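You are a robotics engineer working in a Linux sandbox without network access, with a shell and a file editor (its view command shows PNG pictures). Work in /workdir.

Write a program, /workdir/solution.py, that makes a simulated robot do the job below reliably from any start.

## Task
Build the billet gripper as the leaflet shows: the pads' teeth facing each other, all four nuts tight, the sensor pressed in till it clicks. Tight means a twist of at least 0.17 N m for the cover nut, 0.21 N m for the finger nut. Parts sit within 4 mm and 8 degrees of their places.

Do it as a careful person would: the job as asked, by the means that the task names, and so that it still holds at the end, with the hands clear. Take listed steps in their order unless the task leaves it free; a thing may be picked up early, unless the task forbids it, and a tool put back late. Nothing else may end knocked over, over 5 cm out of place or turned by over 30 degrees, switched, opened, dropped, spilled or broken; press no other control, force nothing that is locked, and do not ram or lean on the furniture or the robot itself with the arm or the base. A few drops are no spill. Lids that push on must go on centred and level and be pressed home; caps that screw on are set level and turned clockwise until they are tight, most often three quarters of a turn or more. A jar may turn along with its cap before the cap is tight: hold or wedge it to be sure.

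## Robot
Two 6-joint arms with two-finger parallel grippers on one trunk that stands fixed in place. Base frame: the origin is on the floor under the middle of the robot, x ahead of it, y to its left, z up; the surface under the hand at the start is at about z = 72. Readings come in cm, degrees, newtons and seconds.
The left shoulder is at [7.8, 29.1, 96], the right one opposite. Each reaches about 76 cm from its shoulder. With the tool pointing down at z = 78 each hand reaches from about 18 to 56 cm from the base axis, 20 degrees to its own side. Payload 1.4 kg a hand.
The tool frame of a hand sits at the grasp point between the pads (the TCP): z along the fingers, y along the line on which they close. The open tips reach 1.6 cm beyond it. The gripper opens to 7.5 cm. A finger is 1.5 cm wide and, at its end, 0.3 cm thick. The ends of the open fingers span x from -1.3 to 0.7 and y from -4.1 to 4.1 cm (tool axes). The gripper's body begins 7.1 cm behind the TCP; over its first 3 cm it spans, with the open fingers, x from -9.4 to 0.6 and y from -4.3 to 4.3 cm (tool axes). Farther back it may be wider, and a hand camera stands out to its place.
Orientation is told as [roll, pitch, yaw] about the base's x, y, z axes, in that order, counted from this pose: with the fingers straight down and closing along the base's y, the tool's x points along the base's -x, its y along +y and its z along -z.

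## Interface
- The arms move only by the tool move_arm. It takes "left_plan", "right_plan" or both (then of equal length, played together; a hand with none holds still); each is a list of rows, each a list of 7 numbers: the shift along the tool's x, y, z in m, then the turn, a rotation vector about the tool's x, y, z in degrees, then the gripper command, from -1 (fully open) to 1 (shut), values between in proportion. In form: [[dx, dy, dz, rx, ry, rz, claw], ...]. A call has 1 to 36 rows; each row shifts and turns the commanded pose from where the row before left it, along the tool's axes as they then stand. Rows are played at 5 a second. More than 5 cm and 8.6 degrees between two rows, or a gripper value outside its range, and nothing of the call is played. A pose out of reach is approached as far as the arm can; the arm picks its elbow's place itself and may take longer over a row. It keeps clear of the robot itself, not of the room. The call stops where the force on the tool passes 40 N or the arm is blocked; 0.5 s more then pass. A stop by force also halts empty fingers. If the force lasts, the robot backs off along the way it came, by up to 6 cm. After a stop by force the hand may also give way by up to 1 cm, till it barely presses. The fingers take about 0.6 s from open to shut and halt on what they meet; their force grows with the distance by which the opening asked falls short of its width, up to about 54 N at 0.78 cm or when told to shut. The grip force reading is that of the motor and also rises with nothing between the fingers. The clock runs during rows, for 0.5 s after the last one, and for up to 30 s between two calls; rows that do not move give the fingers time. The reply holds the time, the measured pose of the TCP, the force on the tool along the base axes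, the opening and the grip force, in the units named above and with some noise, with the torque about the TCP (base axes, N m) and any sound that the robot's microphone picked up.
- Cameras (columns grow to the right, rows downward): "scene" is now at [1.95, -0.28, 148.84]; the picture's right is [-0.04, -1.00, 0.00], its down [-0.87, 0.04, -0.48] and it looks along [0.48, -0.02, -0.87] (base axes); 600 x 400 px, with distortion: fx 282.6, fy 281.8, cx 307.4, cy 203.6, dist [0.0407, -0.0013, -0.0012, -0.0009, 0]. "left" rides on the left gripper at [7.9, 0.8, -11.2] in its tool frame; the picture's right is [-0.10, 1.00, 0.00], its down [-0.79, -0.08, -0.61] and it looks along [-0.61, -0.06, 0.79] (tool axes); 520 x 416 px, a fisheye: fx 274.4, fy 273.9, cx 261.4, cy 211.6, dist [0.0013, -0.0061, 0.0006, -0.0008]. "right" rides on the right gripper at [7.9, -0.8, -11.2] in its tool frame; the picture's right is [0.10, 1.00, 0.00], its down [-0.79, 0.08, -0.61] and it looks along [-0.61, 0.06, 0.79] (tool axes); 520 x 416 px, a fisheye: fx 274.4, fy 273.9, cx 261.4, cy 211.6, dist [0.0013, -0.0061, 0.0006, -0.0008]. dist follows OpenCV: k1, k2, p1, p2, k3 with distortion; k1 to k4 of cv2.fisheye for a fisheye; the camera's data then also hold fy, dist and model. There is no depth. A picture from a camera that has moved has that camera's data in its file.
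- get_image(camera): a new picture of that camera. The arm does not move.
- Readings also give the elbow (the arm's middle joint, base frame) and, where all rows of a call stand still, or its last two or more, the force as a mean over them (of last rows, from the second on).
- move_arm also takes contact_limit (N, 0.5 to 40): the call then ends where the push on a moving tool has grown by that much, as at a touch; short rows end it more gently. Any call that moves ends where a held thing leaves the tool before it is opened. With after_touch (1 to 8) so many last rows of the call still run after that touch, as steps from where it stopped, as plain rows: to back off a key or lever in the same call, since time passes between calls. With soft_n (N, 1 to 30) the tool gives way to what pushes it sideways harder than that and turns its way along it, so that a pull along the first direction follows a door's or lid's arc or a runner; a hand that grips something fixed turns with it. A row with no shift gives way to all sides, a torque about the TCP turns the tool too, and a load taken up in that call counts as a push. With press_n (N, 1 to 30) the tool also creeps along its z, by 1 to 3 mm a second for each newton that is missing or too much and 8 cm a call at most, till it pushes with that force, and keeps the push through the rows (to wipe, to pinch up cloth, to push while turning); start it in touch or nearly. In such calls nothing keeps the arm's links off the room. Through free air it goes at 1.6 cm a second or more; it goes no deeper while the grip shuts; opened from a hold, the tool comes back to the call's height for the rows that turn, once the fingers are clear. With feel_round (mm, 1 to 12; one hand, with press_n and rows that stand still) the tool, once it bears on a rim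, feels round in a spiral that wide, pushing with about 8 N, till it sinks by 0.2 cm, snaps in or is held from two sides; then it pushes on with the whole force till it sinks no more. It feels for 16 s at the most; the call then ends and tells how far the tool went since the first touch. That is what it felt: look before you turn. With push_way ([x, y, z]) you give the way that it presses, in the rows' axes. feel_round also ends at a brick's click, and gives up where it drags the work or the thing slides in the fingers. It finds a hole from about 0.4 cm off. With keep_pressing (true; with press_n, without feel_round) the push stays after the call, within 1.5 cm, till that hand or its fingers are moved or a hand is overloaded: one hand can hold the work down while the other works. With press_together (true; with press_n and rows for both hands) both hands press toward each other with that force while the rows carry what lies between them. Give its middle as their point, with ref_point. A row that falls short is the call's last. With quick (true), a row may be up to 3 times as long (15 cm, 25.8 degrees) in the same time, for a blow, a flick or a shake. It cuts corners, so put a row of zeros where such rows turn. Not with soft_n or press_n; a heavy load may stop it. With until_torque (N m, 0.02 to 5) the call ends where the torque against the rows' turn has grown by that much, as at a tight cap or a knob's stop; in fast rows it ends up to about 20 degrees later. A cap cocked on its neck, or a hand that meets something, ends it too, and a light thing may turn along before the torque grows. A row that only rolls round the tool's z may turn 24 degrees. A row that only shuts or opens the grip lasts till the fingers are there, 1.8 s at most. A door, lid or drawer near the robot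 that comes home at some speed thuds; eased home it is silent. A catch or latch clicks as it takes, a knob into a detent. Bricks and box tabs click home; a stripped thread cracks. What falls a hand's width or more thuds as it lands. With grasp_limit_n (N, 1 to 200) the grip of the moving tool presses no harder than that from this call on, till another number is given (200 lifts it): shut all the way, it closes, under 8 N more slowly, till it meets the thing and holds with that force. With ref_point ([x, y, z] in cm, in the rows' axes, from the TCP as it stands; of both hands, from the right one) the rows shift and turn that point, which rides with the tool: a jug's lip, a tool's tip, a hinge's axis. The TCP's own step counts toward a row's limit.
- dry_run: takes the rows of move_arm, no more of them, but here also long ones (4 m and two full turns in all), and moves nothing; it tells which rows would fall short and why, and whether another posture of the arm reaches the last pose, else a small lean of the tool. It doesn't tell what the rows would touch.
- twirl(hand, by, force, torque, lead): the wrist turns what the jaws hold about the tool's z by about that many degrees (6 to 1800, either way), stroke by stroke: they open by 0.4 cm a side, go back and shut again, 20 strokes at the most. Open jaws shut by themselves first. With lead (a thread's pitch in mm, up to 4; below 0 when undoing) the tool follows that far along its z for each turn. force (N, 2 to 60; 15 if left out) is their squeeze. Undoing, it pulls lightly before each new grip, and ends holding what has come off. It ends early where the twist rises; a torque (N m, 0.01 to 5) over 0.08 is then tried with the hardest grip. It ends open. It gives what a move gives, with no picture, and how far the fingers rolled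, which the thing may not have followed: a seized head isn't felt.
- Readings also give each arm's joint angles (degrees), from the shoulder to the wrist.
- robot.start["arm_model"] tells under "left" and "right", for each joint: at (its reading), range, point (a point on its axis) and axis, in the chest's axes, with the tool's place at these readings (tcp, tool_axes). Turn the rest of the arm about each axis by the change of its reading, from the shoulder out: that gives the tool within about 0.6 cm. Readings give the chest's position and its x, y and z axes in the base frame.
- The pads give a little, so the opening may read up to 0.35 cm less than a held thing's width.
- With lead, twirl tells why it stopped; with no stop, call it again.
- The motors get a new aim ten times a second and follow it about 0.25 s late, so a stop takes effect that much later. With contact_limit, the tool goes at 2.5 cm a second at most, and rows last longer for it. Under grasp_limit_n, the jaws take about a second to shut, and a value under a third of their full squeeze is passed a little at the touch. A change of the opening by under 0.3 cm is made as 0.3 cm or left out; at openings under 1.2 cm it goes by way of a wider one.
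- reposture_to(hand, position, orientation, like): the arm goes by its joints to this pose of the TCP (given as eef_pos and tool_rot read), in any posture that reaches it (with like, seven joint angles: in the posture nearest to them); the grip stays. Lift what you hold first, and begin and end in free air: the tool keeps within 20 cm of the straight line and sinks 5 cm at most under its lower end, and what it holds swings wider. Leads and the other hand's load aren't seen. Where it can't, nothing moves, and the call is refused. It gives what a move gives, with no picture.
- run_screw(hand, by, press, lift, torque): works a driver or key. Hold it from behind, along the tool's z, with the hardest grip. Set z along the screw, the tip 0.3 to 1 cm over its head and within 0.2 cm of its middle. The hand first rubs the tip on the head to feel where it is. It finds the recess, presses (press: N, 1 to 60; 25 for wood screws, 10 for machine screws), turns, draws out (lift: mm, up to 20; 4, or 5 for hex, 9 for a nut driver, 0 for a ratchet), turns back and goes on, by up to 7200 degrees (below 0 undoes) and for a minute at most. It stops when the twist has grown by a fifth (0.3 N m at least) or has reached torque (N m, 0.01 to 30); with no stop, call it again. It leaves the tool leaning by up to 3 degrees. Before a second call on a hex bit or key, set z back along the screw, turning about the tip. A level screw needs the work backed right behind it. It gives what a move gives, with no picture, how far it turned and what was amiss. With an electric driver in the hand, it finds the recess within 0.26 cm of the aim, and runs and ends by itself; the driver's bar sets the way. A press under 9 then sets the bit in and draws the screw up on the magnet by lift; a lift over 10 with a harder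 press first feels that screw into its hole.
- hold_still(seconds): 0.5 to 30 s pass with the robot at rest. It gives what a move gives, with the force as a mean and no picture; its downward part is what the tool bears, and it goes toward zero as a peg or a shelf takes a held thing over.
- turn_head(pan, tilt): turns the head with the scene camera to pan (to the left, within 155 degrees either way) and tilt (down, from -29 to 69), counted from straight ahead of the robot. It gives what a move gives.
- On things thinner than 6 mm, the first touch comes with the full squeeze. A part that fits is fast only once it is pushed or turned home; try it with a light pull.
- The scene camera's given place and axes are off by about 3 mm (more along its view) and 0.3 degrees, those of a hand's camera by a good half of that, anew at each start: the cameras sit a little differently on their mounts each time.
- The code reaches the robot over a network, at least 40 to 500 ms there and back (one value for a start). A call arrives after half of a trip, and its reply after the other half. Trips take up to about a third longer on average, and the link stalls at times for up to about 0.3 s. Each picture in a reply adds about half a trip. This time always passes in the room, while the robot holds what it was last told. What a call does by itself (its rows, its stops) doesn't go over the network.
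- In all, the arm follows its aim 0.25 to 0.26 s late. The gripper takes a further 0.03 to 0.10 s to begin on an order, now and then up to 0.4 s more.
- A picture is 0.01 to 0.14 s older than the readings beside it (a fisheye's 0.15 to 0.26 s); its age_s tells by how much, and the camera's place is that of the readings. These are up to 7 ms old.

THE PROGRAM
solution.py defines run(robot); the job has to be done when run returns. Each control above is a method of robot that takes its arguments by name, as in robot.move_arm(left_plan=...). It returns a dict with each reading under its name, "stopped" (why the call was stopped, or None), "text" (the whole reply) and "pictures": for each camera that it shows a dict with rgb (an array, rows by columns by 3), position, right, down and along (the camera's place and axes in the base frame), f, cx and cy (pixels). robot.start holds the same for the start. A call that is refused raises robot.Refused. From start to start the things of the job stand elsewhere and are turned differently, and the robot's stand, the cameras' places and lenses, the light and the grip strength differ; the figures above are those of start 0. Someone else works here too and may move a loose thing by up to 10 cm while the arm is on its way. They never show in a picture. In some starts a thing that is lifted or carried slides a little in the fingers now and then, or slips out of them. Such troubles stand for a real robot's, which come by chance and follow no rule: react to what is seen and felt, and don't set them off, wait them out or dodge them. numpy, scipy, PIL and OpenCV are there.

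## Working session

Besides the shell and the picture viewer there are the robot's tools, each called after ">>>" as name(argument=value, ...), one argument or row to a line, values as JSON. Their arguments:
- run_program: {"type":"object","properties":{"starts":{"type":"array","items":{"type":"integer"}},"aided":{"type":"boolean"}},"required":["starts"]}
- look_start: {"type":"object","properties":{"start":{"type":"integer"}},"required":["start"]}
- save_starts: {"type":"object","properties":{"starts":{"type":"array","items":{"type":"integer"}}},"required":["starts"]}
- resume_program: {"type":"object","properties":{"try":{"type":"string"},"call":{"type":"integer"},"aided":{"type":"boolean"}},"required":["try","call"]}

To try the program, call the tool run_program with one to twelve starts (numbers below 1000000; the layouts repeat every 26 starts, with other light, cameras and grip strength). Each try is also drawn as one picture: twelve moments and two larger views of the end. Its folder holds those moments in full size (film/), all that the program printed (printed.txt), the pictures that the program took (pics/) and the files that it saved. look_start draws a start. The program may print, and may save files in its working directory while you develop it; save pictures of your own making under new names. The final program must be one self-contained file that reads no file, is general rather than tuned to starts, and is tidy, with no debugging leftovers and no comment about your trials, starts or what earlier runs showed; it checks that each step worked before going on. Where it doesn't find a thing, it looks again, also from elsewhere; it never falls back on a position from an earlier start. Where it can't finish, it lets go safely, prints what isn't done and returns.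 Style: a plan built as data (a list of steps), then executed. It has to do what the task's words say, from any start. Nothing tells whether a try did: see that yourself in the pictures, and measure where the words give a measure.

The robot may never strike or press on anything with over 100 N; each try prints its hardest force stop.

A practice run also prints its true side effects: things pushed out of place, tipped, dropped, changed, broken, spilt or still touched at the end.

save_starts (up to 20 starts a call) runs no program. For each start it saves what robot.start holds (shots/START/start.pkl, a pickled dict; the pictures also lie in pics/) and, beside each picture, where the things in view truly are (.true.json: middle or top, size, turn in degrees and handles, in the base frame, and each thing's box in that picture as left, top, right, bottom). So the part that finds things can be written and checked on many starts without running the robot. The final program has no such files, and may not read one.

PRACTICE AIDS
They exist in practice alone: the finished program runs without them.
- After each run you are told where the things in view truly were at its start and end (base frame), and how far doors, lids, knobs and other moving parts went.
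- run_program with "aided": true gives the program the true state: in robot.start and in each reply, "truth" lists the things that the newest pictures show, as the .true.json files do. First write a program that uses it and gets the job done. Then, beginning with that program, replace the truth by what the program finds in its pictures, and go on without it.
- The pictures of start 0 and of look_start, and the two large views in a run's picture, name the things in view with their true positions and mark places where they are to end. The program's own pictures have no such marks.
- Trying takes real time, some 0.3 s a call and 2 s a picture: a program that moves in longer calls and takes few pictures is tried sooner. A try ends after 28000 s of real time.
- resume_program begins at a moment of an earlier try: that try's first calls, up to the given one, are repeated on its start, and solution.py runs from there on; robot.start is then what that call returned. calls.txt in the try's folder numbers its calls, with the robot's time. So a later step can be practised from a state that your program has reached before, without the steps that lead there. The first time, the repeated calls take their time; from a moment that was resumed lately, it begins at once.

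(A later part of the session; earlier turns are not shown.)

```bash
cd /workdir; cat src/6_*.py
```

```text
# ---------------------------------------------------------------- looking and getting about

APART = 2.5


class Bench:
    """The work place: what stands where, how to look at it, and how to get a hand there."""

    def __init__(self, robot):
        self.robot, self.knowledge = robot, Knowledge()
        self.arms = [Arm(robot, name, self.knowledge) for name in SIDES]
        self.housing, self.top, self.paper, self.allowed, self.wall, self.last_seen = None, None, None, None, [], {}
        for arm in self.arms:
            picture = self.picture(arm)
            arm.mount = inverse(arm.told) @ picture.told
            self.measure_mount(picture)
            arm.resync()

    def other(self, arm):
        return self.arms[arm is self.arms[0]]

    def loose(self, kind=None):
        return [thing for thing in self.knowledge.things
                if not thing.fitted and thing.holder is None and kind in (None, thing.kind)]

    def table(self):
        return TABLE if self.housing is None else self.housing.pose[2, 3] - 0.12

    def obstacles(self, *without):
        things = [thing for thing in self.knowledge.things if thing.holder is None and thing not in without]
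        return Obstacles(things, self.wall, self.table())

    # -------- pictures

    def picture(self, arm):
        """A new picture from a hand's camera, or from the head's for None."""
        camera = arm.name if arm else 'scene'
        picture = Picture(self.robot.get_image(camera=camera)['pictures'][camera])
        picture.arm = arm
        return picture

    def camera(self, picture):
        return self.knowledge.camera(picture.arm, picture)[0]

    def screen(self, picture, loose=True):
        """Notes what may block the picture's view: the arms and the things known so far."""
        back = inverse(self.camera(picture))
        picture.screens = [(thing, thing.kind.shape, back @ thing.world(), 0.08) for thing in self.knowledge.things
                           if loose or thing.fitted or thing.holder]
        for arm in self.arms:
            picture.screens.append((None, gripper_shape(arm.opening), back @ arm.tool(), 0.15 if picture.arm else 2))
            if arm is not picture.arm:
                picture.screens.append((None, arm.shape(), back, 0.5))
        picture.screens.append((None, SHELF, back, 0.5))

    def measure(self, picture, thing, least=0.45, trust=True):
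        """Fits a thing's edges near where it is expected and learns from that; tells whether it was there."""
        self.screen(picture)
        shape = thing.kind.shape
        expected, H, doubt = self.knowledge.expect(picture.arm, picture, thing)
        points, pixels, _, weights = picture.outline(shape, expected, thing)
        if weights.sum() < (50 if thing is self.housing else 10):
            return None
        motion = picture.motion(expected, points, pixels)
        blur = np.sqrt(np.einsum('nij,jk,nik->n', motion, doubt, motion).mean())
        fits = [picture.fit(shape, expected, doubt, None, thing, (2.5, 1.5, 1, 0.7, 0.7)[2 if blur < 1.2 else 0:])]
        if blur > 2 or fits[0].quality < 0.55:
            start = picture.slide(shape, expected, int(np.clip(3 * blur, 6, 45)), thing)
            fits.append(picture.fit(shape, expected, doubt, start, thing, (4, 2.5, 1.5, 1, 0.7, 0.7)[1 if blur < 6 else 0:]))
        fit = max(fits, key=lambda fit: fit.quality)
        away = untwist(inverse(expected) @ fit.pose)
        surprise = np.sqrt(away @ np.linalg.solve(doubt, away))
        trace('measure', picture, thing, fit, blur, surprise)
        if trust and picture.arm and fit.quality > 0.55:
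            if thing.holder and surprise > 3.5:
                self.knowledge.loosen(thing, spread(0.3, 0.03, 0.3, 0.5, 4, 0.5))
                return self.measure(picture, thing, least, False)
            if surprise > 4.5 and thing in [self.housing] + self.loose():
                self.knowledge.distrust(picture.arm, surprise / 2)
                if thing is not self.housing:
                    self.knowledge.loosen(thing, spread(0.1, 0.1, 0.1, 1, 1, 1))
                return self.measure(picture, thing, least, False)
        if fit.quality < least or surprise > 6:
            return False
        self.knowledge.learn(expected, H, doubt, fit)
        return True

    def measure_mount(self, picture):
        """Learns from the open fingertips how the camera sits on its hand."""
        picture.screens = []
        expected, H, doubt = self.knowledge.expect_fingertips(picture.arm)
        fit = max((picture.fit(FINGERTIPS, expected, doubt, start, None, (4, 2.5, 1.5, 1, 0.7, 0.7))
                   for start in (None, picture.slide(FINGERTIPS, expected, 10))), key=lambda fit: fit.quality)
        if fit.quality > 0.55:
            self.knowledge.learn(expected, H, doubt, fit)

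    def look(self, arm, *things):
        """Takes a picture and measures the housing, where it is near, and these things in it."""
        picture = self.picture(arm)
        if np.linalg.norm(self.camera(picture)[:3, 3] - self.housing.centre()) < 38:
            self.measure(picture, self.housing)
        return picture, [self.measure(picture, thing) for thing in things]

    def take_stock(self, picture, centre=None, radius=None):
        """Replaces what is known of the loose things in view by what the picture shows."""
        self.screen(picture, loose=False)
        camera = self.camera(picture)
        view = TopView(picture, camera, self.top, centre, radius)
        inside = np.ones(EXTENT, bool) if centre is None else np.linalg.norm((places() - centre)[..., :2], axis=2) < radius - 3
        known = self.loose()
        fitted = [thing.kind for thing in self.knowledge.things if thing.fitted]
        kinds = [kind for kind in PARTS + (BLOCK,) if fitted.count(kind) < kind.count]
        for find in view.find(kinds, self.allowed & inside, self.last_seen):
            where = apply(find.pose, find.kind.middle)
            if self.paper[tuple(np.clip(cells(where).astype(int), 0, EXTENT - 1))]:
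                continue
            clear = picture.shows(apply(inverse(camera) @ find.pose, find.kind.shape.points)).mean()
            twins = [thing for thing in known if thing.kind is find.kind
                     and np.linalg.norm(thing.centre() - where) < 2 + find.kind.size.max() / 4]
            if twins:
                known.remove(twins[0])
                if clear < 0.6 or (twins[0].verified and not picture.arm and np.linalg.norm(twins[0].centre() - where) < 1):
                    continue
            elif find.score < 0.45 or len(self.knowledge.things) >= 24:
                continue
            thing = twins[0] if twins else self.knowledge.add(find.kind, find.pose)
            self.put(thing, find.pose)
            thing.score = find.score
            thing.verified = bool(picture.arm) and np.linalg.norm(camera[:3, 3] - where) < 30 and clear > 0.6
        for thing in known:
            where, points = thing.centre(), apply(inverse(camera) @ thing.pose, thing.kind.shape.points)
            near = centre is None or np.linalg.norm((where - centre)[:2]) < radius - 3 - thing.kind.size.max() / 2
            if near and picture.shows(points).mean() > 0.8 and (picture.arm or thing.kind is not BLOCK):
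                self.knowledge.things.remove(thing)
        return view

    def put(self, thing, T, slack=0.6):
        """Notes that a thing rests on the table in the way that is nearest to this pose."""
        rest = thing.kind.rests[thing.kind.attitude(T)]
        axis = 0 if abs(rest[2, 2]) > 0.9 else 2
        heading = (np.arctan2(T[1, axis], T[0, axis]) - np.arctan2(rest[1, axis], rest[0, axis])) / RAD
        laid = shift(z=self.table()) @ turn('z', heading if thing.kind.period(rest) else 0) @ rest
        laid = shift(*(apply(T, thing.kind.middle) - apply(laid, thing.kind.middle))[:2]) @ laid
        self.knowledge.lay(thing, laid, spread(slack, slack, 0.03, 0.1, 0.1, 8 * slack), self.housing)

    # -------- the head's view

    def face(self, point):
        self.robot.turn_head(pan=float(np.arctan2(point[1], point[0]) / RAD),
                             tilt=float(min(np.arctan2(149 - TABLE, np.hypot(*point[:2])) / RAD, 68)))
        self.knowledge.head_moved()

    def find_housing(self):
        for target in (None, (52, 0), (40, -35), (40, 35), (15, -50), (15, 50)):
            if target:
                self.face(target)
            picture = self.picture(None)
            self.screen(picture)
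            finds = TopView(picture, picture.told).find([HOUSING])
            if finds and finds[0].score > 0.5:
                self.housing = self.knowledge.add(HOUSING, finds[0].pose)
                self.housing.fitted = True
                self.knowledge.lay(self.housing, finds[0].pose, spread(1, 1, 0.2, 0.02, 0.02, 2))
                return
        raise Trouble('the housing is nowhere to be seen')

    def map_table(self, picture):
        """Finds the extent of the table top and the leaflet that stands on it."""
        self.screen(picture, loose=False)
        view = TopView(picture, self.camera(picture))
        back, left, _ = np.moveaxis(apply(inverse(self.housing.pose), places()), -1, 0)
        paper = ((view.colours['white'] > 0.5) & (back > 7) & (back < 60) & (np.abs(left) < 38)).astype(np.uint8)
        outlines, _ = cv2.findContours(cv2.morphologyEx(paper, cv2.MORPH_CLOSE, disc(3)), cv2.RETR_EXTERNAL, cv2.CHAIN_APPROX_SIMPLE)
        cv2.drawContours(paper, outlines, -1, 1, -1)
        paper &= cv2.dilate(cv2.morphologyEx(paper, cv2.MORPH_OPEN, disc(15)), disc(8))
        if paper.any():
            spots = cv2.convexHull(np.argwhere(paper))[:, 0]
            fill(paper, spots, 1)
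            foot = np.c_[CORNER + spots * CELL, np.full(len(spots), TABLE + 2)]
            self.wall = [foot + k * (0.8 * self.housing.pose[:3, 0] + 2 * UP) for k in range(14)]
        near = (np.abs(back) < 36) & (np.abs(left) < 56)
        bare = cv2.morphologyEx((view.colours['table'] > 0.5).astype(np.uint8), cv2.MORPH_OPEN, disc(6))
        top = np.zeros_like(bare)
        fill(top, np.argwhere((bare > 0) & near & (paper == 0)), 1)
        self.paper = paper > 0
        self.top = (top > 0) & (paper == 0) & (view.seen > 0)
        self.allowed = near & (cv2.erode(paper, disc(10)) == 0) & ((cv2.dilate(top, disc(10)) > 0) | (view.seen == 0))

    def survey(self):
        """With the arms out of the way, sees from the head where everything is; gives the places in plain view."""
        self.park(*self.arms)
        if self.housing is None:
            self.find_housing()
            self.face(apply(self.housing.pose, (-5, 0, 0)))
        picture = self.picture(None)
        self.measure(picture, self.housing, 0.3)
        if self.top is None:
            self.map_table(picture)
        return self.take_stock(picture).seen > 0

    # -------- moving

    def raised(self, arm, T, height, nearer=0.0):
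        """The pose lifted to a height, and moved towards or from the shoulder as far as the reach demands."""
        inward = shoulder(arm.side)[:2] - T[:2, 3]
        options = np.array([shift(*((nearer + back) * inward / np.linalg.norm(inward)), max(height - T[2, 3], 0)) @ T
                            for back in sorted(np.arange(-12, 20, 0.5), key=abs)])
        return next(iter(options[arm.room_at(options) > 1.5]), T)

    def over(self, arm, T, height):
        return self.raised(arm, T, T[2, 3] + height)

    def apart(self, arm, q):
        """The least room between the two arms, with this one at q."""
        a, b = arm.balls(q), self.other(arm).balls()
        return (np.linalg.norm(a[:, None, :3] - b[:, :3], axis=2) - a[:, None, 3] - b[:, 3]).min()

    def route(self, arm, goal):
        """The corners of a free way in joint angles, no higher than the obstacles demand, and its room from the other arm."""
        obstacles, start = self.obstacles(), arm.tool()
        carried = np.zeros((0, 3)) if arm.load is None else apply(arm.load.pose, arm.load.kind.shape.points[::3])
        top, home = max(start[2, 3], goal[2, 3]), aim(shoulder(arm.side) + (28, 0, 4), 0, 10)
        ways = [(top + rise, nearer, []) for rise in (0, 2, 4, 7, 10, 14, 18, 23) for nearer in (0, 4)[:1 + (rise > 3)]]
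        routes = ([self.raised(arm, start, height, nearer), *via, self.raised(arm, goal, height, nearer)]
                  for height, nearer, via in ways + [(92, 0, [home]), (100, 0, [home]), (96, 6, [home])])
        distance, angle = gap(start, goal)
        margin, height = (0.4, 0.3) if distance < 2.5 and angle < 12 else (1.2, 1.0)
        best, apart = None, min(self.apart(arm, arm.true_joints()), APART + 1)
        for route in routes:
            corners = [arm.true_joints()] + [arm.joints_at(T) for T in route + [goal]]
            if not np.isfinite(corners).all():
                continue
            legs = [np.linspace(a, b, 2 + int(np.abs(b - a).max() / 1.5)) for a, b in zip(corners, corners[1:])]
            tools = [arm.tool(leg) for leg in legs]
            middle, free = np.vstack(tools[1:-1]), arm.room_at(np.vstack(tools))
            lowest = (middle[:, 2] @ np.c_[np.vstack([HULL, carried]), np.ones(len(HULL) + len(carried))].T).min()
            ends = [obstacles.clearance(leg, arm.opening, 0.2, carried) for leg in (tools[0], tools[-1][::-1])]
            nearest = min(self.apart(arm, q) for q in np.vstack(legs)[::3]) if self.other(arm).out() else np.inf
            faults = [height - obstacles.clearance(middle, arm.opening, margin, carried).min(),
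                      (TABLE + 7.5 - lowest) / 12 * (distance > 10),
                      (min(free[0], free[-1], 1.5) - free.min() - 0.5) / 2,
                      *(min(heights[0], 0.3) - heights.min() - 0.2 for heights in ends),
                      0.2 - obstacles.clearance(middle, arm.opening, 0.2, carried).min()]
            if nearest < 10 and max(faults[1:]) < 0.8 and not arm.gets_past(corners[1:]):
                nearest = -np.inf
            fault = max(0.7 * np.tanh(max(faults[0], apart - nearest - 0.3) / 2), *faults[1:])
            trace('route', faults)
            if best is None or fault < best[0]:
                best = fault, corners, nearest
            if fault <= 0:
                break
        if best is None or best[0] > 0.8:
            raise Trouble('no free way for the %s hand' % arm.name)
        return best[1:]

    def travel(self, arm, goal, wait=2, beside=False):
        """Takes the tool to a pose in free air, with the other arm out of the way unless it is to work beside it."""
        if not beside:
            self.park(self.other(arm))
        corners, _ = self.route(arm, goal)
        readings = [q - arm.error(q) for before, q in zip(corners, corners[1:]) if np.abs(q - before).max() > 0.05]
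        why = arm.follow(*readings, pace=1.0 if arm.load is None else 0.6, wait=wait)
        if why:
            raise Trouble('the %s hand was stopped on its way: %s' % (arm.name, why))
        if np.abs(arm.command - arm.q - arm.trail(arm.q, 0)).max() > 4:
            arm.resync()
            if gap(arm.tool(), goal)[0] > 3:
                if not beside:
                    arm.bar(goal)
                raise Trouble('the %s hand falls short of its goal' % arm.name)

    def park(self, *arms):
        """Takes arms to their rests, the one with the freer way first."""
        arms = [arm for arm in arms if arm.out()]
        if len(arms) > 1:
            arms.sort(key=lambda arm: -self.route(arm, arm.rest)[1])
        for arm in arms:
            self.travel(arm, arm.rest, wait=0, beside=True)
            arm.resync()

    def viewpoints(self, arm, point, distance, margin=3.0):
        """Tool poses from which the hand's camera sees a point from this far, with the cost of each."""
        ahead = (7.9 - 0.37 * distance, 0, 0.93 * distance - 11.2)
        tools = np.array([aim(point, heading, tilt) @ shift(*ahead @ -np.eye(3))
                          for heading in range(-180, 180, 10) for tilt in range(-30, 51, 10)])
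        costs = posture_cost(arm, tools, 0)
        costs[self.obstacles().clearance(tools, WIDEST, margin) < margin] = np.inf
        return tools[np.isfinite(costs)], costs[np.isfinite(costs)]

    def calibrate(self, arm):
        """Looks at the housing from several sides, which teaches the filter the arm's errors."""
        point = apply(self.housing.pose, (0, 0, 4))
        tools, costs = (np.concatenate(parts) for parts in zip(*(self.viewpoints(arm, point, d, 4.0) for d in (22, 28, 34))))
        angles, chosen = arm.joints_at(tools), []
        for _ in range(min(7, len(tools))):
            novelty = np.min([np.linalg.norm((angles - angles[k]) * [1, 1, 1, 1, 1, 0.6], axis=1) for k in chosen] or [0 * costs], 0)
            distance = np.linalg.norm(tools[:, :3, 3] - point, axis=1)
            chosen.append(int(np.argmax(novelty - 6 * costs - 1.5 * distance)))
        seen = 0
        while chosen:
            k = chosen.pop(int(np.argmin([np.abs(angles[k] - arm.q).max() for k in chosen])) if seen else 0)
            self.travel(arm, tools[k])
            picture = self.picture(arm)
            if seen < 3:
                self.measure_mount(picture)
            seen += bool(self.measure(picture, self.housing))
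        if len(tools) and seen < 3:
            raise Trouble('the %s hand\'s camera does not find the housing' % arm.name)
```

```bash
cd /workdir; cat src/4_*.py
```

```text
# ---------------------------------------------------------------- what is known

class Thing:
    """One thing. While a hand holds it, its pose is counted in that hand's tool frame."""

    def __init__(self, kind, T, slot):
        self.kind, self.pose, self.slot, self.missed = kind, T, slot, []
        self.holder, self.fitted, self.verified, self.score, self.step = None, False, False, 1.0, None

    def world(self):
        return self.pose if self.holder is None else self.holder.tool() @ self.pose

    def centre(self):
        return apply(self.world(), self.kind.middle)


class Knowledge:
    """A Kalman filter over the errors of the arms and cameras and the poses of the things."""

    # Per arm: joint offsets, sag under load, backlash, errors that pass with the posture, camera mount, arm mount.
    OFFSET, SAG, PLAY, PASSING, MOUNT, BASE = (slice(k, k + 6) for k in range(0, 36, 6))
    ARM_MEANS = np.array([[0] * 6, [0, 0.045, 0.025, 0.28, 0.42, 0.1], [-0.17, 0, 0, 0, 0, 0], [0] * 6, [0] * 6,
                          [0, 0.06, -0.19, 0.001, -0.01, 0]])
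    ARM_SIGMAS = np.array([[0.2, 0.3, 0.25, 0.4, 0.3, 2], [0, 0.02, 0.02, 0.1, 0.12, 0.05],
                           [0.05, 0.02, 0.02, 0.03, 0.03, 0.03], [0.085, 0.045, 0.055, 0.08, 0.095, 0.06],
                           [0.13, 0.13, 0.3, 0.003, 0.003, 0.003], [0.2, 0.2, 0.12, 0.002, 0.004, 0]])
    # An offset of the wrist or the elbow comes with other offsets, and a shift of the arm, that make up for it at the tips.
    LINKED = np.array([[0, 0.2, -0.28, 2.6, 0, 0, 0.94, 0.05, -0.18], [0.52, 0, 0, 0, 1.6, 0, 0, -0.15, 0],
                       [0, -0.14, 0.4, 0, 0, 0, 0.2, -0.08, 0.04]])
    HEAD = slice(72, 78)
    SIZE = 78 + 6 * 24

    def __init__(self):
        self.errors, self.doubt, self.things, self.arms = np.zeros(self.SIZE), np.zeros((self.SIZE, self.SIZE)), [], []
        self.head_moved()

    def add_arm(self, arm):
        """Makes room for an arm's errors; gives their slot."""
        slot, mirror, linked = slice(36 * len(self.arms), 36 * len(self.arms) + 36), np.ones(36), np.zeros((3, 36))
        mirror[self.BASE] = 1, arm.side, 1, arm.side, 1, 1
        linked[:, self.OFFSET], linked[:, self.BASE][:, :3] = self.LINKED[:, :6], self.LINKED[:, 6:]
        self.errors[slot] = mirror * self.ARM_MEANS.ravel()
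        self.doubt[slot, slot] = np.diag(self.ARM_SIGMAS.ravel() ** 2) + (mirror * linked).T @ (mirror * linked)
        self.arms.append(arm)
        return slot

    def redefine(self, slot, J, noise):
        """From now on the slot's error is J times the old errors, plus noise."""
        rows = J @ self.doubt
        self.doubt[slot], self.doubt[:, slot] = rows, rows.T
        self.doubt[slot, slot] = rows @ J.T + noise

    def pick(self, slot, factor=np.eye(6)):
        J = np.zeros((6, self.SIZE))
        J[:, slot] = factor
        return J

    def head_moved(self):
        self.errors[self.HEAD] = 0
        self.redefine(self.HEAD, np.zeros((6, self.SIZE)), spread(0.3, 0.3, 0.5, 0.3, 0.3, 0.3))

    def passing(self, arm):
        return slice(arm.slot.start + self.PASSING.start, arm.slot.start + self.PASSING.stop)

    def arm_moved(self, arm, change):
        slot, kept = self.passing(arm), np.exp(-np.abs(change) / [1, 15, 15, 15, 15, 15] - np.abs(change).sum() / 90)
        self.errors[slot] *= kept
        self.redefine(slot, self.pick(slot, np.diag(kept)), np.diag((1 - kept ** 2) * self.ARM_SIGMAS[3] ** 2))

    def distrust(self, arm, factor):
        """In this posture the arm is farther off than usual."""
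        self.doubt[self.passing(arm), self.passing(arm)] += np.diag((factor * self.ARM_SIGMAS[3]) ** 2)

    def tool(self, arm):
        """The true tool pose, and its twist in the base frame for each error."""
        T, points, axes = chain(arm.side, arm.true_joints())
        J = np.zeros((6, self.SIZE))
        J[:, arm.slot][:, :24] = adjoint(arm.base()) @ np.vstack([np.cross(points, axes).T, axes.T]) * RAD @ arm.error_terms()
        J[:, arm.slot][:, self.BASE] = adjoint(pose(shoulder(arm.side)))
        return arm.base() @ T, J

    def camera(self, arm, picture):
        if arm is None:
            T = picture.told @ twist(self.errors[self.HEAD])
            return T, self.pick(self.HEAD, adjoint(T))
        T, J = self.tool(arm)
        T = T @ arm.mount @ twist(self.errors[arm.slot][self.MOUNT])
        J[:, arm.slot][:, self.MOUNT] = adjoint(T)
        return T, J

    def frame(self, thing):
        T, J = (np.eye(4), 0) if thing.holder is None else self.tool(thing.holder)
        T = T @ thing.pose
        return T, J + self.pick(thing.slot, adjoint(T))

    def add(self, kind, T):
        used = {thing.slot.start for thing in self.things}
        start = next(k for k in range(self.HEAD.stop, self.SIZE, 6) if k not in used)
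        self.things.append(Thing(kind, T, slice(start, start + 6)))
        return self.things[-1]

    def lay(self, thing, T, noise, support=None):
        """The thing stands at T, give or take the noise in level axes, on the same table as the support."""
        thing.holder, thing.pose = None, T
        level = adjoint(inverse(T) @ pose(apply(T, thing.kind.nose if thing.fitted else thing.kind.middle)))
        J = np.zeros((6, self.SIZE))
        if support is not None:
            J = adjoint(inverse(T)) @ self.frame(support)[1] if thing.fitted \
                else self.pick(support.slot, level @ np.diag([0, 0, 1, 0, 0, 0]))
        self.redefine(thing.slot, J, level @ noise @ level.T)

    def hold(self, thing, arm, meant, held, noise):
        """The jaws, meant to stand at a pose, have centred and squared the thing; in their plane it has stayed put."""
        (tool, tool_J), tips, kept = self.tool(arm), shift(z=TIP), np.array([1, 0, 1, 0, 1, 0])
        J = kept[:, None] * adjoint(inverse(tool @ tips)) @ (self.frame(thing)[1] - tool_J)
        off = twist(kept * untwist(inverse(tool @ tips) @ meant @ tips))
        thing.holder, thing.pose = arm, tips @ off @ inverse(held @ tips)
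        about = adjoint(inverse(thing.pose) @ tips)
        self.redefine(thing.slot, about @ J, about @ noise @ about.T)

    def loosen(self, thing, noise, *riders):
        """A thing may have moved, with what rides on it: about the fingertips if it is held, else about its middle."""
        pivot = shift(z=TIP) if thing.holder else thing.pose @ pose(thing.kind.middle)
        J = sum(self.pick(moved.slot, adjoint(inverse(moved.pose) @ pivot).T) for moved in (thing, *riders))
        self.doubt += J.T @ noise @ J

    def expect_fingertips(self, arm):
        camera = arm.mount @ twist(self.errors[arm.slot][self.MOUNT])
        H = np.zeros((6, self.SIZE))
        H[:, arm.slot][:, self.MOUNT] = -adjoint(camera)
        return inverse(camera), H, H @ self.doubt @ H.T + spread(0.06, 0.04, 0.06, 0.4, 0.4, 0.4)

    def expect(self, arm, picture, thing):
        """Where the camera should see the thing, how that hangs on the errors, and how sure it is."""
        camera, camera_J = self.camera(arm, picture)
        T, J = self.frame(thing)
        H = adjoint(inverse(T)) @ (J - camera_J)
        seen = inverse(camera) @ T
        middle = apply(seen, thing.kind.middle)
        bias = spread(*[2e-4 * np.linalg.norm(middle)] * 3, *[1.5 / thing.kind.size.max()] * 3)
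        bias[:3, :3] += np.outer(middle, middle) * (0.1 / thing.kind.size.max() ** 1.15 + 0.02 * (thing.kind.size[1] < 4)) ** 2
        about = adjoint(inverse(seen) @ pose(middle))
        return seen, H, H @ self.doubt @ H.T + about @ bias @ about.T

    def learn(self, expected, H, doubt, fit):
        gain = self.doubt @ H.T @ np.linalg.inv(doubt)
        change = gain @ untwist(inverse(expected) @ fit.pose)
        self.doubt -= gain @ (doubt - np.linalg.inv(np.linalg.inv(doubt) + fit.told)) @ gain.T
        self.doubt = (self.doubt + self.doubt.T) / 2
        self.errors[:self.HEAD.stop] += change[:self.HEAD.stop]
        for thing in self.things:
            thing.pose = thing.pose @ twist(change[thing.slot])


# ---------------------------------------------------------------- arms

TIP = 0.95
WIDEST = 7.5


def read_pose(place, angles):
    return pose(place, Rotation.from_euler('xyz', angles, degrees=True).as_matrix()) @ DOWN


class Arm:
    """One arm. It keeps track of the commanded joints, since the soft joints rest off their command."""

    def __init__(self, robot, name, knowledge):
        self.robot, self.name, self.side, self.knowledge = robot, name, SIDES[name], knowledge
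        self.slot = knowledge.add_arm(self)
        self.q, self.load, self.claw, self.mount, self.width, self.barred = None, None, -1.0, None, 0.0, []
        self.backlash, self.rest = np.zeros(6), aim((22, 54 * self.side, 99), 55 * self.side, 0)
        self.read(robot.start)
        self.command = self.q

    def note(self, reply):
        for arm in self.knowledge.arms:
            arm.read(reply)

    def read(self, reply):
        self.reply = reply
        self.told = read_pose(reply[self.name + '_eef_pos'], reply[self.name + '_tool_rot'])
        q = joints(self.side, self.told)
        if not np.isfinite(q).all():
            q = np.delete(np.array(reply[self.name + '_joint angles'], float), 2)
        if self.q is not None:
            change = q - self.q
            self.knowledge.arm_moved(self, change)
            self.backlash = np.where(np.abs(change) > 3, 0.4 * np.sign(change), np.clip(self.backlash + change / 0.2, -1, 1))
        self.q, self.opening = q, reply[self.name + '_opening']

    def error_terms(self, q=None):
        """How the joints' errors follow from the filter's, as the arm stands or at rest in another posture."""
        lag = self.command - self.q if q is None else np.zeros(6)
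        load = gravity_load(self.side, self.q if q is None else q) - STIFFNESS * lag
        play = 0.35 * np.tanh(lag / 0.2) + 0.65 * self.backlash * (q is None)
        return np.hstack([np.eye(6), np.diag(load), np.diag(play), np.eye(6)])

    def error(self, q=None):
        return self.error_terms(q) @ self.knowledge.errors[self.slot][:24]

    def true_joints(self):
        return self.q + self.error()

    def base(self):
        """The motion that takes the arm from its nominal mount to its true one."""
        return pose(shoulder(self.side)) @ twist(self.knowledge.errors[self.slot][Knowledge.BASE]) @ pose(-shoulder(self.side))

    def tool(self, q=None):
        """The true tool pose, now or at one or many sets of true joint angles."""
        return self.base() @ forward(self.side, self.true_joints() if q is None else q)

    def joints_at(self, tools):
        return joints(self.side, inverse(self.base()) @ tools)

    def out(self):
        return gap(self.tool(), self.rest)[0] > 5

    def reading_for(self, T):
        """The joint readings at which the tool truly has this pose."""
        q = self.joints_at(T)
        return q - self.error(q) if np.isfinite(q).all() else q

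    def room_at(self, tools):
        """Roughly how many degrees the joints are from a limit, from the robot's body or from a posture that failed."""
        q = self.joints_at(tools) - self.knowledge.errors[self.slot][Knowledge.OFFSET]
        distance = np.minimum(from_body(forward(self.side, q)) - 1.6, from_body(tools) - 0.6)
        return np.fmin.reduce([room(q), 1 + 4 * distance, *(np.abs(q - barred).max(-1) - 8 for barred in self.barred)])

    def bar(self, T):
        self.barred.append(self.reading_for(T))

    def resync(self):
        """Makes the command known again after the robot has changed it, by setting it to the reading."""
        try:
            self.note(self.robot.reposture_to(hand=self.name, position=list(self.reply[self.name + '_eef_pos']),
                                              orientation=list(self.reply[self.name + '_tool_rot'])))
            self.command = self.q
        except self.robot.Refused:
            pass

    def rows(self, poses):
        return [[*map(float, untwist(inverse(a) @ b) / [100, 100, 100, RAD, RAD, RAD]), self.claw] for a, b in zip(poses, poses[1:])]

    def gets_past(self, corners):
        """Whether the robot would let this arm go through these true joint angles, for all the other arm."""
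        corners = np.array([self.command] + [q - self.error(q) for q in corners])
        along = np.r_[0, np.cumsum(np.abs(np.diff(corners, axis=0)) @ [3, 3, 2, 1, 1, 1] + 1)]
        way = np.array([np.interp(np.linspace(0, along[-1], 37), along, angles) for angles in corners.T]).T
        return 'other arm' not in self.robot.dry_run(**{self.name + '_plan': self.rows(forward(self.side, way))})['text']

    def play(self, *commands, pace=1.0, wait=0, **options):
        """Moves through joint commands in a straight line from each to the next; tells why it stopped, if it did."""
        poses = [forward(self.side, self.command)]
        for command in commands:
            command = np.clip(command, LOWEST, HIGHEST)
            change = command - self.command
            steps = 1
            while True:
                stretch = [forward(self.side, self.command + change * k / steps) for k in range(steps + 1)]
                worst = max(max(np.divide(gap(a, b), (4.5, 8.0))) for a, b in zip(stretch, stretch[1:])) / pace
                if worst <= 1:
                    break
                steps = int(steps * worst) + 1
            poses += stretch[1:]
            self.command, last = command, change / steps
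        if commands and wait > 1:
            poses[-1:-1] = [forward(self.side, self.command - last * k) for k in (0.45, 0.15)]
        poses += poses[-1:] * wait
        rows = self.rows(poses)
        for first in range(0, len(rows), 36):
            self.note(self.robot.move_arm(**{self.name + '_plan': rows[first:first + 36]}, **options))
            if self.reply['stopped']:
                why = self.reply['stopped']
                for arm in self.knowledge.arms:
                    arm.command = arm.q
                    arm.resync()
                return why
        return None

    def strain(self, q, force, point):
        """How far the joints give under a force, in N, on a point of the tool."""
        return jacobian(self.side, q, point)[:3].T @ force / (100 * RAD * STIFFNESS)

    def push(self, force, point=(0, 0, TIP)):
        """Leans with a point of the tool on what it touches."""
        self.play(self.q + self.trail(self.q, 0) + self.strain(self.q, force, point), pace=0.3, wait=2)

    def twist(self):
        """The clockwise torque about the vertical that the tool applies: from the joints' give and from the motors."""
        J = jacobian(self.side, self.q, (0, 0, TIP)) / RAD
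        J[:3] /= 100
        lag = self.command - self.q
        lag[3:] -= np.clip(lag, -FRICTION, FRICTION)[3:]
        noise, usual = np.diag((STIFFNESS * [0.3, 0.5, 0.8, 0.5, 0.3, 0.15]) ** 2), np.diag([9, 9, 9, 0.25, 0.25, 1])
        wrench = usual @ J @ np.linalg.solve(J.T @ usual @ J + noise, STIFFNESS * lag)
        return (self.reply[self.name + '_torque'][2] - wrench[5]) / 2

    def trail(self, q, way):
        """How far the command has to be ahead of the joints to move them one way or the other."""
        load = np.zeros(6)
        if self.load is not None:
            load = self.strain(q, -UP * self.load.kind.weight, apply(self.load.pose, self.load.kind.middle))
        return way * (FRICTION + GEAR_LOSS * np.abs(gravity_load(self.side, q) / STIFFNESS + load)) - load

    def follow(self, *readings, **options):
        """Moves the joints through these readings, taking up their friction before each leg."""
        commands, start = [self.command], self.q
        for goal in readings:
            way = np.clip((goal - start) / 0.3, -1, 1)
            taut = start + self.trail(start, way)
            if np.abs(taut - commands[-1]).max() > 0.35 and np.abs(goal - start).max() < 15:
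                commands.append(taut)
            commands.append(goal + self.trail(goal, way))
            start = goal
        return self.play(*commands[1:], **options)

    def open_to(self, opening):
        """Sets the jaws' opening for the moves that follow."""
        self.claw = float(np.clip(1 - 2 * opening / WIDEST, -1, 1))

    def set_jaws(self, opening, grasp_limit_n=200):
        self.open_to(opening)
        return self.play(wait=2, grasp_limit_n=grasp_limit_n)

    def miss(self, goal, point):
        """The shift of a point of the tool, and the turn, that are still needed to reach a tool pose."""
        tool = self.tool()
        return np.r_[apply(goal, point) - apply(tool, point), untwist(goal @ inverse(tool))[3:]]

    def nudge(self, change):
        """Turns some joints a little, and leaves the commands of the others as they are."""
        way = np.sign(change)
        lag = way * np.maximum(way * self.trail(self.q, 0.8 * way), way * (self.command - self.q))
        return self.play(np.where(way, self.q + change + lag, self.command), pace=0.4, wait=1)

    def settle(self, goal, point=(0, 0, TIP), within=(0.08, 0.12, 1.0), tries=5):
        """Brings a point of the tool to its place, leaving a joint alone where its jerk would do more harm than good."""
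        scale = np.array([within[0], within[0], within[1], *[within[2] * RAD] * 3])
        jerk = np.array([0.12, 0.15 + 0.25 * ramp(self.q[2], 75, 40), 0.2, 0.15, 0.12, 0.12])
        for _ in range(tries):
            miss = self.miss(goal, point) / scale
            J = jacobian(self.side, self.true_joints(), point) / scale[:, None]
            options = [(miss @ miss, np.zeros(6))]
            for used in ([3], [4], [3, 4], [3, 4, 5], [2, 3, 4], [1, 3, 4], [1, 3, 4, 5], [0, 1, 3, 4, 5], [1, 2, 3, 4, 5], range(6)):
                change = np.zeros(6)
                change[used] = np.linalg.lstsq(J[:, used], miss, rcond=None)[0]
                change *= np.linalg.norm(J * change, axis=0) > 0.4
                options.append((np.sum((miss - J @ change) ** 2) + np.sum((J * jerk * (change != 0)) ** 2), change))
            change = min(options, key=lambda option: option[0])[1]
            if np.abs(miss).max() < 1 or not change.any() or self.nudge(change):
                return

    def glide(self, goal, pace=0.5, **options):
        """Moves the tool along a straight line."""
        start = self.tool()
        way = np.r_[goal[:3, 3] - start[:3, 3], untwist(inverse(start) @ goal)[3:]]
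        steps = 1 + int(max(np.divide(gap(start, goal), (4.0, 7.0))) / pace)
        readings = [self.reading_for(pose(way[:3] * k) @ start @ twist(np.r_[0, 0, 0, way[3:] * k]))
                    for k in np.arange(1, steps + 1) / steps]
        if not np.isfinite(readings).all():
            raise Trouble('a straight move is out of reach')
        return self.follow(*readings, **options)

    def links(self, q=None):
        """Points along the arm from the shoulder to the fingertips."""
        tool, points, _ = chain(self.side, self.true_joints() if q is None else q)
        return apply(self.base(), np.vstack([points[1:5], apply(tool, [(-4.4, 0, -8), (0, 0, 0), (7.9, 0, -11.2)])]))

    def balls(self, q=None):
        """The arm, its hand and what that holds, as centres and radii."""
        ends = np.c_[self.links(q), [6, 6, 5, 4.5, 6, 4.3, 3]]
        balls = np.linspace(ends[[0, 1, 2, 3, 4, 4]], ends[[1, 2, 3, 4, 5, 6]], 6).reshape(-1, 4)
        if self.load is None:
            return balls
        held = apply(self.tool(q) @ self.load.pose, self.load.kind.shape.points[::12])
        return np.vstack([balls, np.c_[held, np.full(len(held), 0.5)]])

    def shape(self):
        """The arm above the gripper, coarsely, in the base frame."""
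        s, cube = Shape(), np.vstack([square(-1, 1, -1, 1, -1), square(-1, 1, -1, 1, 1)])
        ends = self.links()
        for a, b, half in ((0, 1, 5), (1, 2, 5), (2, 3, 4), (3, 4, 3.5), (4, 6, 2)):
            s.solid('dark', ends[a] + half * cube, ends[b] + half * cube)
        return s
```

```bash
cd /workdir; for k in 15 19; do echo "=== $k"; grep -nE "^(Trouble|Not done|Done|==|stock)|carry|closed|reach again" runs/053_start$k/log.txt | cut -c1-330 | head -70; done
```

```text
=== 15
3:== saved 0 at call 43 time 89.0 real 66
4:stock: housing 1.00 [51.  13.9 76.3] 0; cover 0.86 [36.5 50.6 72.4] 168; pad 0.83 [34.  -7.2 72.7] 23; finger nut 0.83 [ 30.5 -23.5  72.7] 0; cover nut 0.82 [ 47.2 -13.1  72.6] 0; piston 0.81 [31.7 32.2 75.3] 0; pad 0.80 [54.6 32.2 72.7] 120; cover nut 0.76 [63.4 14.5 72.6] 0; finger 0.74 [33.7 12.8 72.8] -52; finger 0.69 [53.
5:#45 carry finger nut left 3.67 relay Grip(point=(0, 0, 1.05), across=0, width=3.2, cost=0, skew=0, short=0, endwise=False) 30.0 30.0
7:#49 carry finger nut left 3.69 relay Grip(point=(0, 0, 1.05), across=0, width=3.2, cost=0, skew=0, short=0, endwise=False) 30.0 30.0
10:#53 carry finger nut none
11:#57 carry piston left -0.57 final Grip(point=(0, 0, 5.4), across=0, width=1.1, cost=0, skew=0, short=0, endwise=False) 20.01 20.0
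13:#65 closed 1.1 1.1
32:Done: piston.
33:== saved 1 at call 97 time 170.8 real 146
51:#118 carry slider left 2.03 final Grip(point=(0, 0, 3.05), across=90, width=2.74, cost=0, skew=0, short=0, endwise=False) 40.0 40.01
53:#127 closed 2.74 2.74
71:Done: left slider.
72:== saved 2 at call 159 time 230.9 real 199
76:#164 carry slider right 10.27 relay Grip(point=(0, 0, 5.2), across=90, width=0.72, cost=2, skew=0, short=None, endwise=False) 65.01 65.0
77:#176 reach again [ 0.28 -0.47 -0.43] [-0.22  0.05 -0.42]
79:#180 closed 0.66 0.72
81:#195 carry slider left -0.01 final Grip(point=(0, 0, 3.05), across=90, width=2.74, cost=0, skew=0, short=0, endwise=False) 20.0 20.0
83:#204 closed 2.74 2.74
100:Done: right slider.
101:== saved 3 at call 234 time 344.1 real 267
105:#239 carry cover left 1.1 final Grip(point=(0, 0, 0.9), across=0, width=5.6, cost=0.0, skew=0, short=0, endwise=False) 20.06 19.99
107:#246 closed 5.58 5.6
127:Done: cover.
128:== saved 4 at call 277 time 396.0 real 297
134:#285 carry cover nut left 0.71 final Grip(point=(0, 0, 1.05), across=0, width=2.4, cost=0, skew=0, short=0, endwise=False) 35.0 35.0
136:#294 closed 2.27 2.4
188:Done: left cover nut.
189:== saved 5 at call 406 time 681.0 real 434
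193:Trouble: no cover nut is within reach.
194:== saved t408 at call 408 time 685.5 real 438
196:Trouble: no cover nut is within reach.
197:== saved t416 at call 416 time 703.5 real 447
199:Trouble: no cover nut is within reach.
200:== saved t423 at call 423 time 719.4 real 457
202:Trouble: no cover nut is within reach.
203:== saved t430 at call 430 time 735.4 real 467
205:Trouble: no cover nut is within reach.
206:== saved t437 at call 437 time 751.5 real 477
208:Trouble: no cover nut is within reach.
209:== saved t444 at call 444 time 767.7 real 486
210:Not done: right cover nut, left finger, right finger, left finger nut, right finger nut, left pad, right pad, sensor (gave up after 6 tries).
=== 19
1:== saved 0 at call 43 time 106.1 real 72
2:stock: housing 1.00 [50.7 13.9 76.2] 0; finger nut 0.84 [34.7  2.1 72.6] 0; cover 0.82 [57.4 30.3 72.3] 128; pad 0.82 [29.  -4.9 72.6] -81; finger nut 0.82 [59.3 -4.3 72.6] 0; pad 0.81 [ 34.1 -22.1  72.6] -39; piston 0.78 [38.  29.9 75.2] 0; cover nut 0.76 [59.6  5.5 72.5] 0; cover nut 0.75 [36.3 21.1 72.5] 0; slider 0.71 [52.
3:#45 carry piston left -0.69 final Grip(point=(0, 0, 5.4), across=0, width=1.1, cost=0, skew=0, short=0, endwise=False) 15.01 15.01
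5:#52 closed 1.1 1.1
18:Done: piston.
19:== saved 1 at call 76 time 169.2 real 128
25:#84 carry slider left 2.91 final Grip(point=(0, 0, 3.05), across=0, width=2.1, cost=0, skew=0, short=0, endwise=False) 35.03 35.01
27:#94 closed 2.12 2.1
41:Done: left slider.
42:== saved 2 at call 120 time 250.1 real 186
46:#125 carry slider right 3.29 final Grip(point=(0, 0, 3.05), across=90, width=2.74, cost=0, skew=0, short=0, endwise=False) 39.99 40.0
48:#134 closed 2.74 2.74
68:Done: right slider.
69:== saved 3 at call 166 time 327.3 real 228
73:#171 carry cover left 0.77 final Grip(point=(0, 0, 0.9), across=0, width=5.6, cost=0.0, skew=0, short=0, endwise=False) 20.08 20.01
75:#181 closed 5.58 5.6
95:Done: cover.
96:== saved 4 at call 210 time 398.7 real 265
102:#218 carry cover nut left -0.69 final Grip(point=(0, 0, 1.05), across=0, width=2.4, cost=0, skew=0, short=0, endwise=False) 15.01 15.01
104:#228 closed 2.25 2.4
148:Done: left cover nut.
149:== saved 5 at call 321 time 695.8 real 399
152:#323 carry cover nut left 0.49 final Grip(point=(0, 0, 1.05), across=0, width=2.4, cost=0, skew=0, short=0, endwise=False) 30.0 30.01
153:#327 carry cover nut left 0.65 final Grip(point=(0, 0, 1.05), across=0, width=2.4, cost=0, skew=0, short=0, endwise=False) 30.0 30.01
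154:#331 carry cover nut left 0.65 final Grip(point=(0, 0, 1.05), across=0, width=2.4, cost=0, skew=0, short=0, endwise=False) 30.0 30.01
155:#335 carry cover nut left 0.65 final Grip(point=(0, 0, 1.05), across=0, width=2.4, cost=0, skew=0, short=0, endwise=False) 30.0 30.01
156:#339 carry cover nut left 0.65 final Grip(point=(0, 0, 1.05), across=0, width=2.4, cost=0, skew=0, short=0, endwise=False) 30.0 30.01
157:#343 carry cover nut left 0.65 final Grip(point=(0, 0, 1.05), across=0, width=2.4, cost=0, skew=0, short=0, endwise=False) 30.0 30.01
158:#347 carry cover nut left 0.65 final Grip(point=(0, 0, 1.05), across=0, width=2.4, cost=0, skew=0, short=0, endwise=False) 30.0 30.01
159:#351 carry cover nut left 0.65 final Grip(point=(0, 0, 1.05), across=0, width=2.4, cost=0, skew=0, short=0, endwise=False) 29.99 30.01
160:#355 carry cover nut left 0.65 final Grip(point=(0, 0, 1.05), across=0, width=2.4, cost=0, skew=0, short=0, endwise=False) 29.99 30.01
161:#359 carry cover nut left 0.65 final Grip(point=(0, 0, 1.05), across=0, width=2.4, cost=0, skew=0, short=0, endwise=False) 29.99 30.01
162:#363 carry cover nut left 0.65 final Grip(point=(0, 0, 1.05), across=0, width=2.4, cost=0, skew=0, short=0, endwise=False) 29.99 30.01
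163:#367 carry cover nut left 0.65 final Grip(point=(0, 0, 1.05), across=0, width=2.4, cost=0, skew=0, short=0, endwise=False) 29.99 30.01
164:Trouble: the cover nut could not be picked up.
165:== saved t369 at call 369 time 799.6 real 453
166:#377 carry cover nut left 0.64 final Grip(point=(0, 0, 1.05), across=0, width=2.4, cost=0, skew=0, short=0, endwise=False) 30.0 30.01
167:#381 carry cover nut left 0.65 final Grip(point=(0, 0, 1.05), across=0, width=2.4, cost=0, skew=0, short=0, endwise=False) 30.0 30.01
168:#385 carry cover nut left 0.65 final Grip(point=(0, 0, 1.05), across=0, width=2.4, cost=0, skew=0, short=0, endwise=False) 30.0 30.01
169:#389 carry cover nut left 0.65 final Grip(point=(0, 0, 1.05), across=0, width=2.4, cost=0, skew=0, short=0, endwise=False) 30.0 30.01
170:#393 carry cover nut left 0.65 final Grip(point=(0, 0, 1.05), across=0, width=2.4, cost=0, skew=0, short=0, endwise=False) 30.0 30.01
171:#397 carry cover nut left 0.65 final Grip(point=(0, 0, 1.05), across=0, width=2.4, cost=0, skew=0, short=0, endwise=False) 30.0 30.01
172:#401 carry cover nut left 0.65 final Grip(point=(0, 0, 1.05), across=0, width=2.4, cost=0, skew=0, short=0, endwise=False) 29.99 30.01
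173:#405 carry cover nut left 0.65 final Grip(point=(0, 0, 1.05), across=0, width=2.4, cost=0, skew=0, short=0, endwise=False) 29.99 30.01
174:#409 carry cover nut left 0.65 final Grip(point=(0, 0, 1.05), across=0, width=2.4, cost=0, skew=0, short=0, endwise=False) 29.99 30.01
175:#413 carry cover nut left 0.65 final Grip(point=(0, 0, 1.05), across=0, width=2.4, cost=0, skew=0, short=0, endwise=False) 29.99 30.01
176:#417 carry cover nut left 0.65 final Grip(point=(0, 0, 1.05), across=0, width=2.4, cost=0, skew=0, short=0, endwise=False) 29.99 30.01
177:#421 carry cover nut left 0.65 final Grip(point=(0, 0, 1.05), across=0, width=2.4, cost=0, skew=0, short=0, endwise=False) 29.99 30.01
178:Trouble: the cover nut could not be picked up.
179:== saved t423 at call 423 time 921.1 real 513
180:#431 carry cover nut left 0.65 final Grip(point=(0, 0, 1.05), across=0, width=2.4, cost=0, skew=0, short=0, endwise=False) 30.0 30.01
181:#435 carry cover nut left 0.64 final Grip(point=(0, 0, 1.05), across=0, width=2.4, cost=0, skew=0, short=0, endwise=False) 30.0 30.01
182:#439 carry cover nut left 0.64 final Grip(point=(0, 0, 1.05), across=0, width=2.4, cost=0, skew=0, short=0, endwise=False) 30.0 30.01
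183:#443 carry cover nut left 0.64 final Grip(point=(0, 0, 1.05), across=0, width=2.4, cost=0, skew=0, short=0, endwise=False) 30.0 30.01
184:#447 carry cover nut left 0.64 final Grip(point=(0, 0, 1.05), across=0, width=2.4, cost=0, skew=0, short=0, endwise=False) 30.0 30.01
185:#451 carry cover nut left 0.65 final Grip(point=(0, 0, 1.05), across=0, width=2.4, cost=0, skew=0, short=0, endwise=False) 30.0 30.01
186:#455 carry cover nut left 0.65 final Grip(point=(0, 0, 1.05), across=0, width=2.4, cost=0, skew=0, short=0, endwise=False) 30.0 30.01
187:#459 carry cover nut left 0.65 final Grip(point=(0, 0, 1.05), across=0, width=2.4, cost=0, skew=0, short=0, endwise=False) 29.99 30.01
188:#463 carry cover nut left 0.65 final Grip(point=(0, 0, 1.05), across=0, width=2.4, cost=0, skew=0, short=0, endwise=False) 29.99 30.01
189:#467 carry cover nut left 0.65 final Grip(point=(0, 0, 1.05), across=0, width=2.4, cost=0, skew=0, short=0, endwise=False) 29.99 30.01
190:#471 carry cover nut left 0.65 final Grip(point=(0, 0, 1.05), across=0, width=2.4, cost=0, skew=0, short=0, endwise=False) 29.99 30.01
191:#475 carry cover nut left 0.65 final Grip(point=(0, 0, 1.05), across=0, width=2.4, cost=0, skew=0, short=0, endwise=False) 29.99 30.01
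192:Trouble: the cover nut could not be picked up.
193:== saved t477 at call 477 time 1042.6 real 575
194:#485 carry cover nut left 0.63 final Grip(point=(0, 0, 1.05), across=0, width=2.4, cost=0, skew=0, short=0, endwise=False) 30.0 30.01
195:#489 carry cover nut left 0.64 final Grip(point=(0, 0, 1.05), across=0, width=2.4, cost=0, skew=0, short=0, endwise=False) 30.0 30.01
196:#493 carry cover nut left 0.64 final Grip(point=(0, 0, 1.05), across=0, width=2.4, cost=0, skew=0, short=0, endwise=False) 30.0 30.01
197:#497 carry cover nut left 0.64 final Grip(point=(0, 0, 1.05), across=0, width=2.4, cost=0, skew=0, short=0, endwise=False) 30.0 30.01
198:#501 carry cover nut left 0.64 final Grip(point=(0, 0, 1.05), across=0, width=2.4, cost=0, skew=0, short=0, endwise=False) 30.0 30.01
199:#505 carry cover nut left 0.64 final Grip(point=(0, 0, 1.05), across=0, width=2.4, cost=0, skew=0, short=0, endwise=False) 30.0 30.01
```

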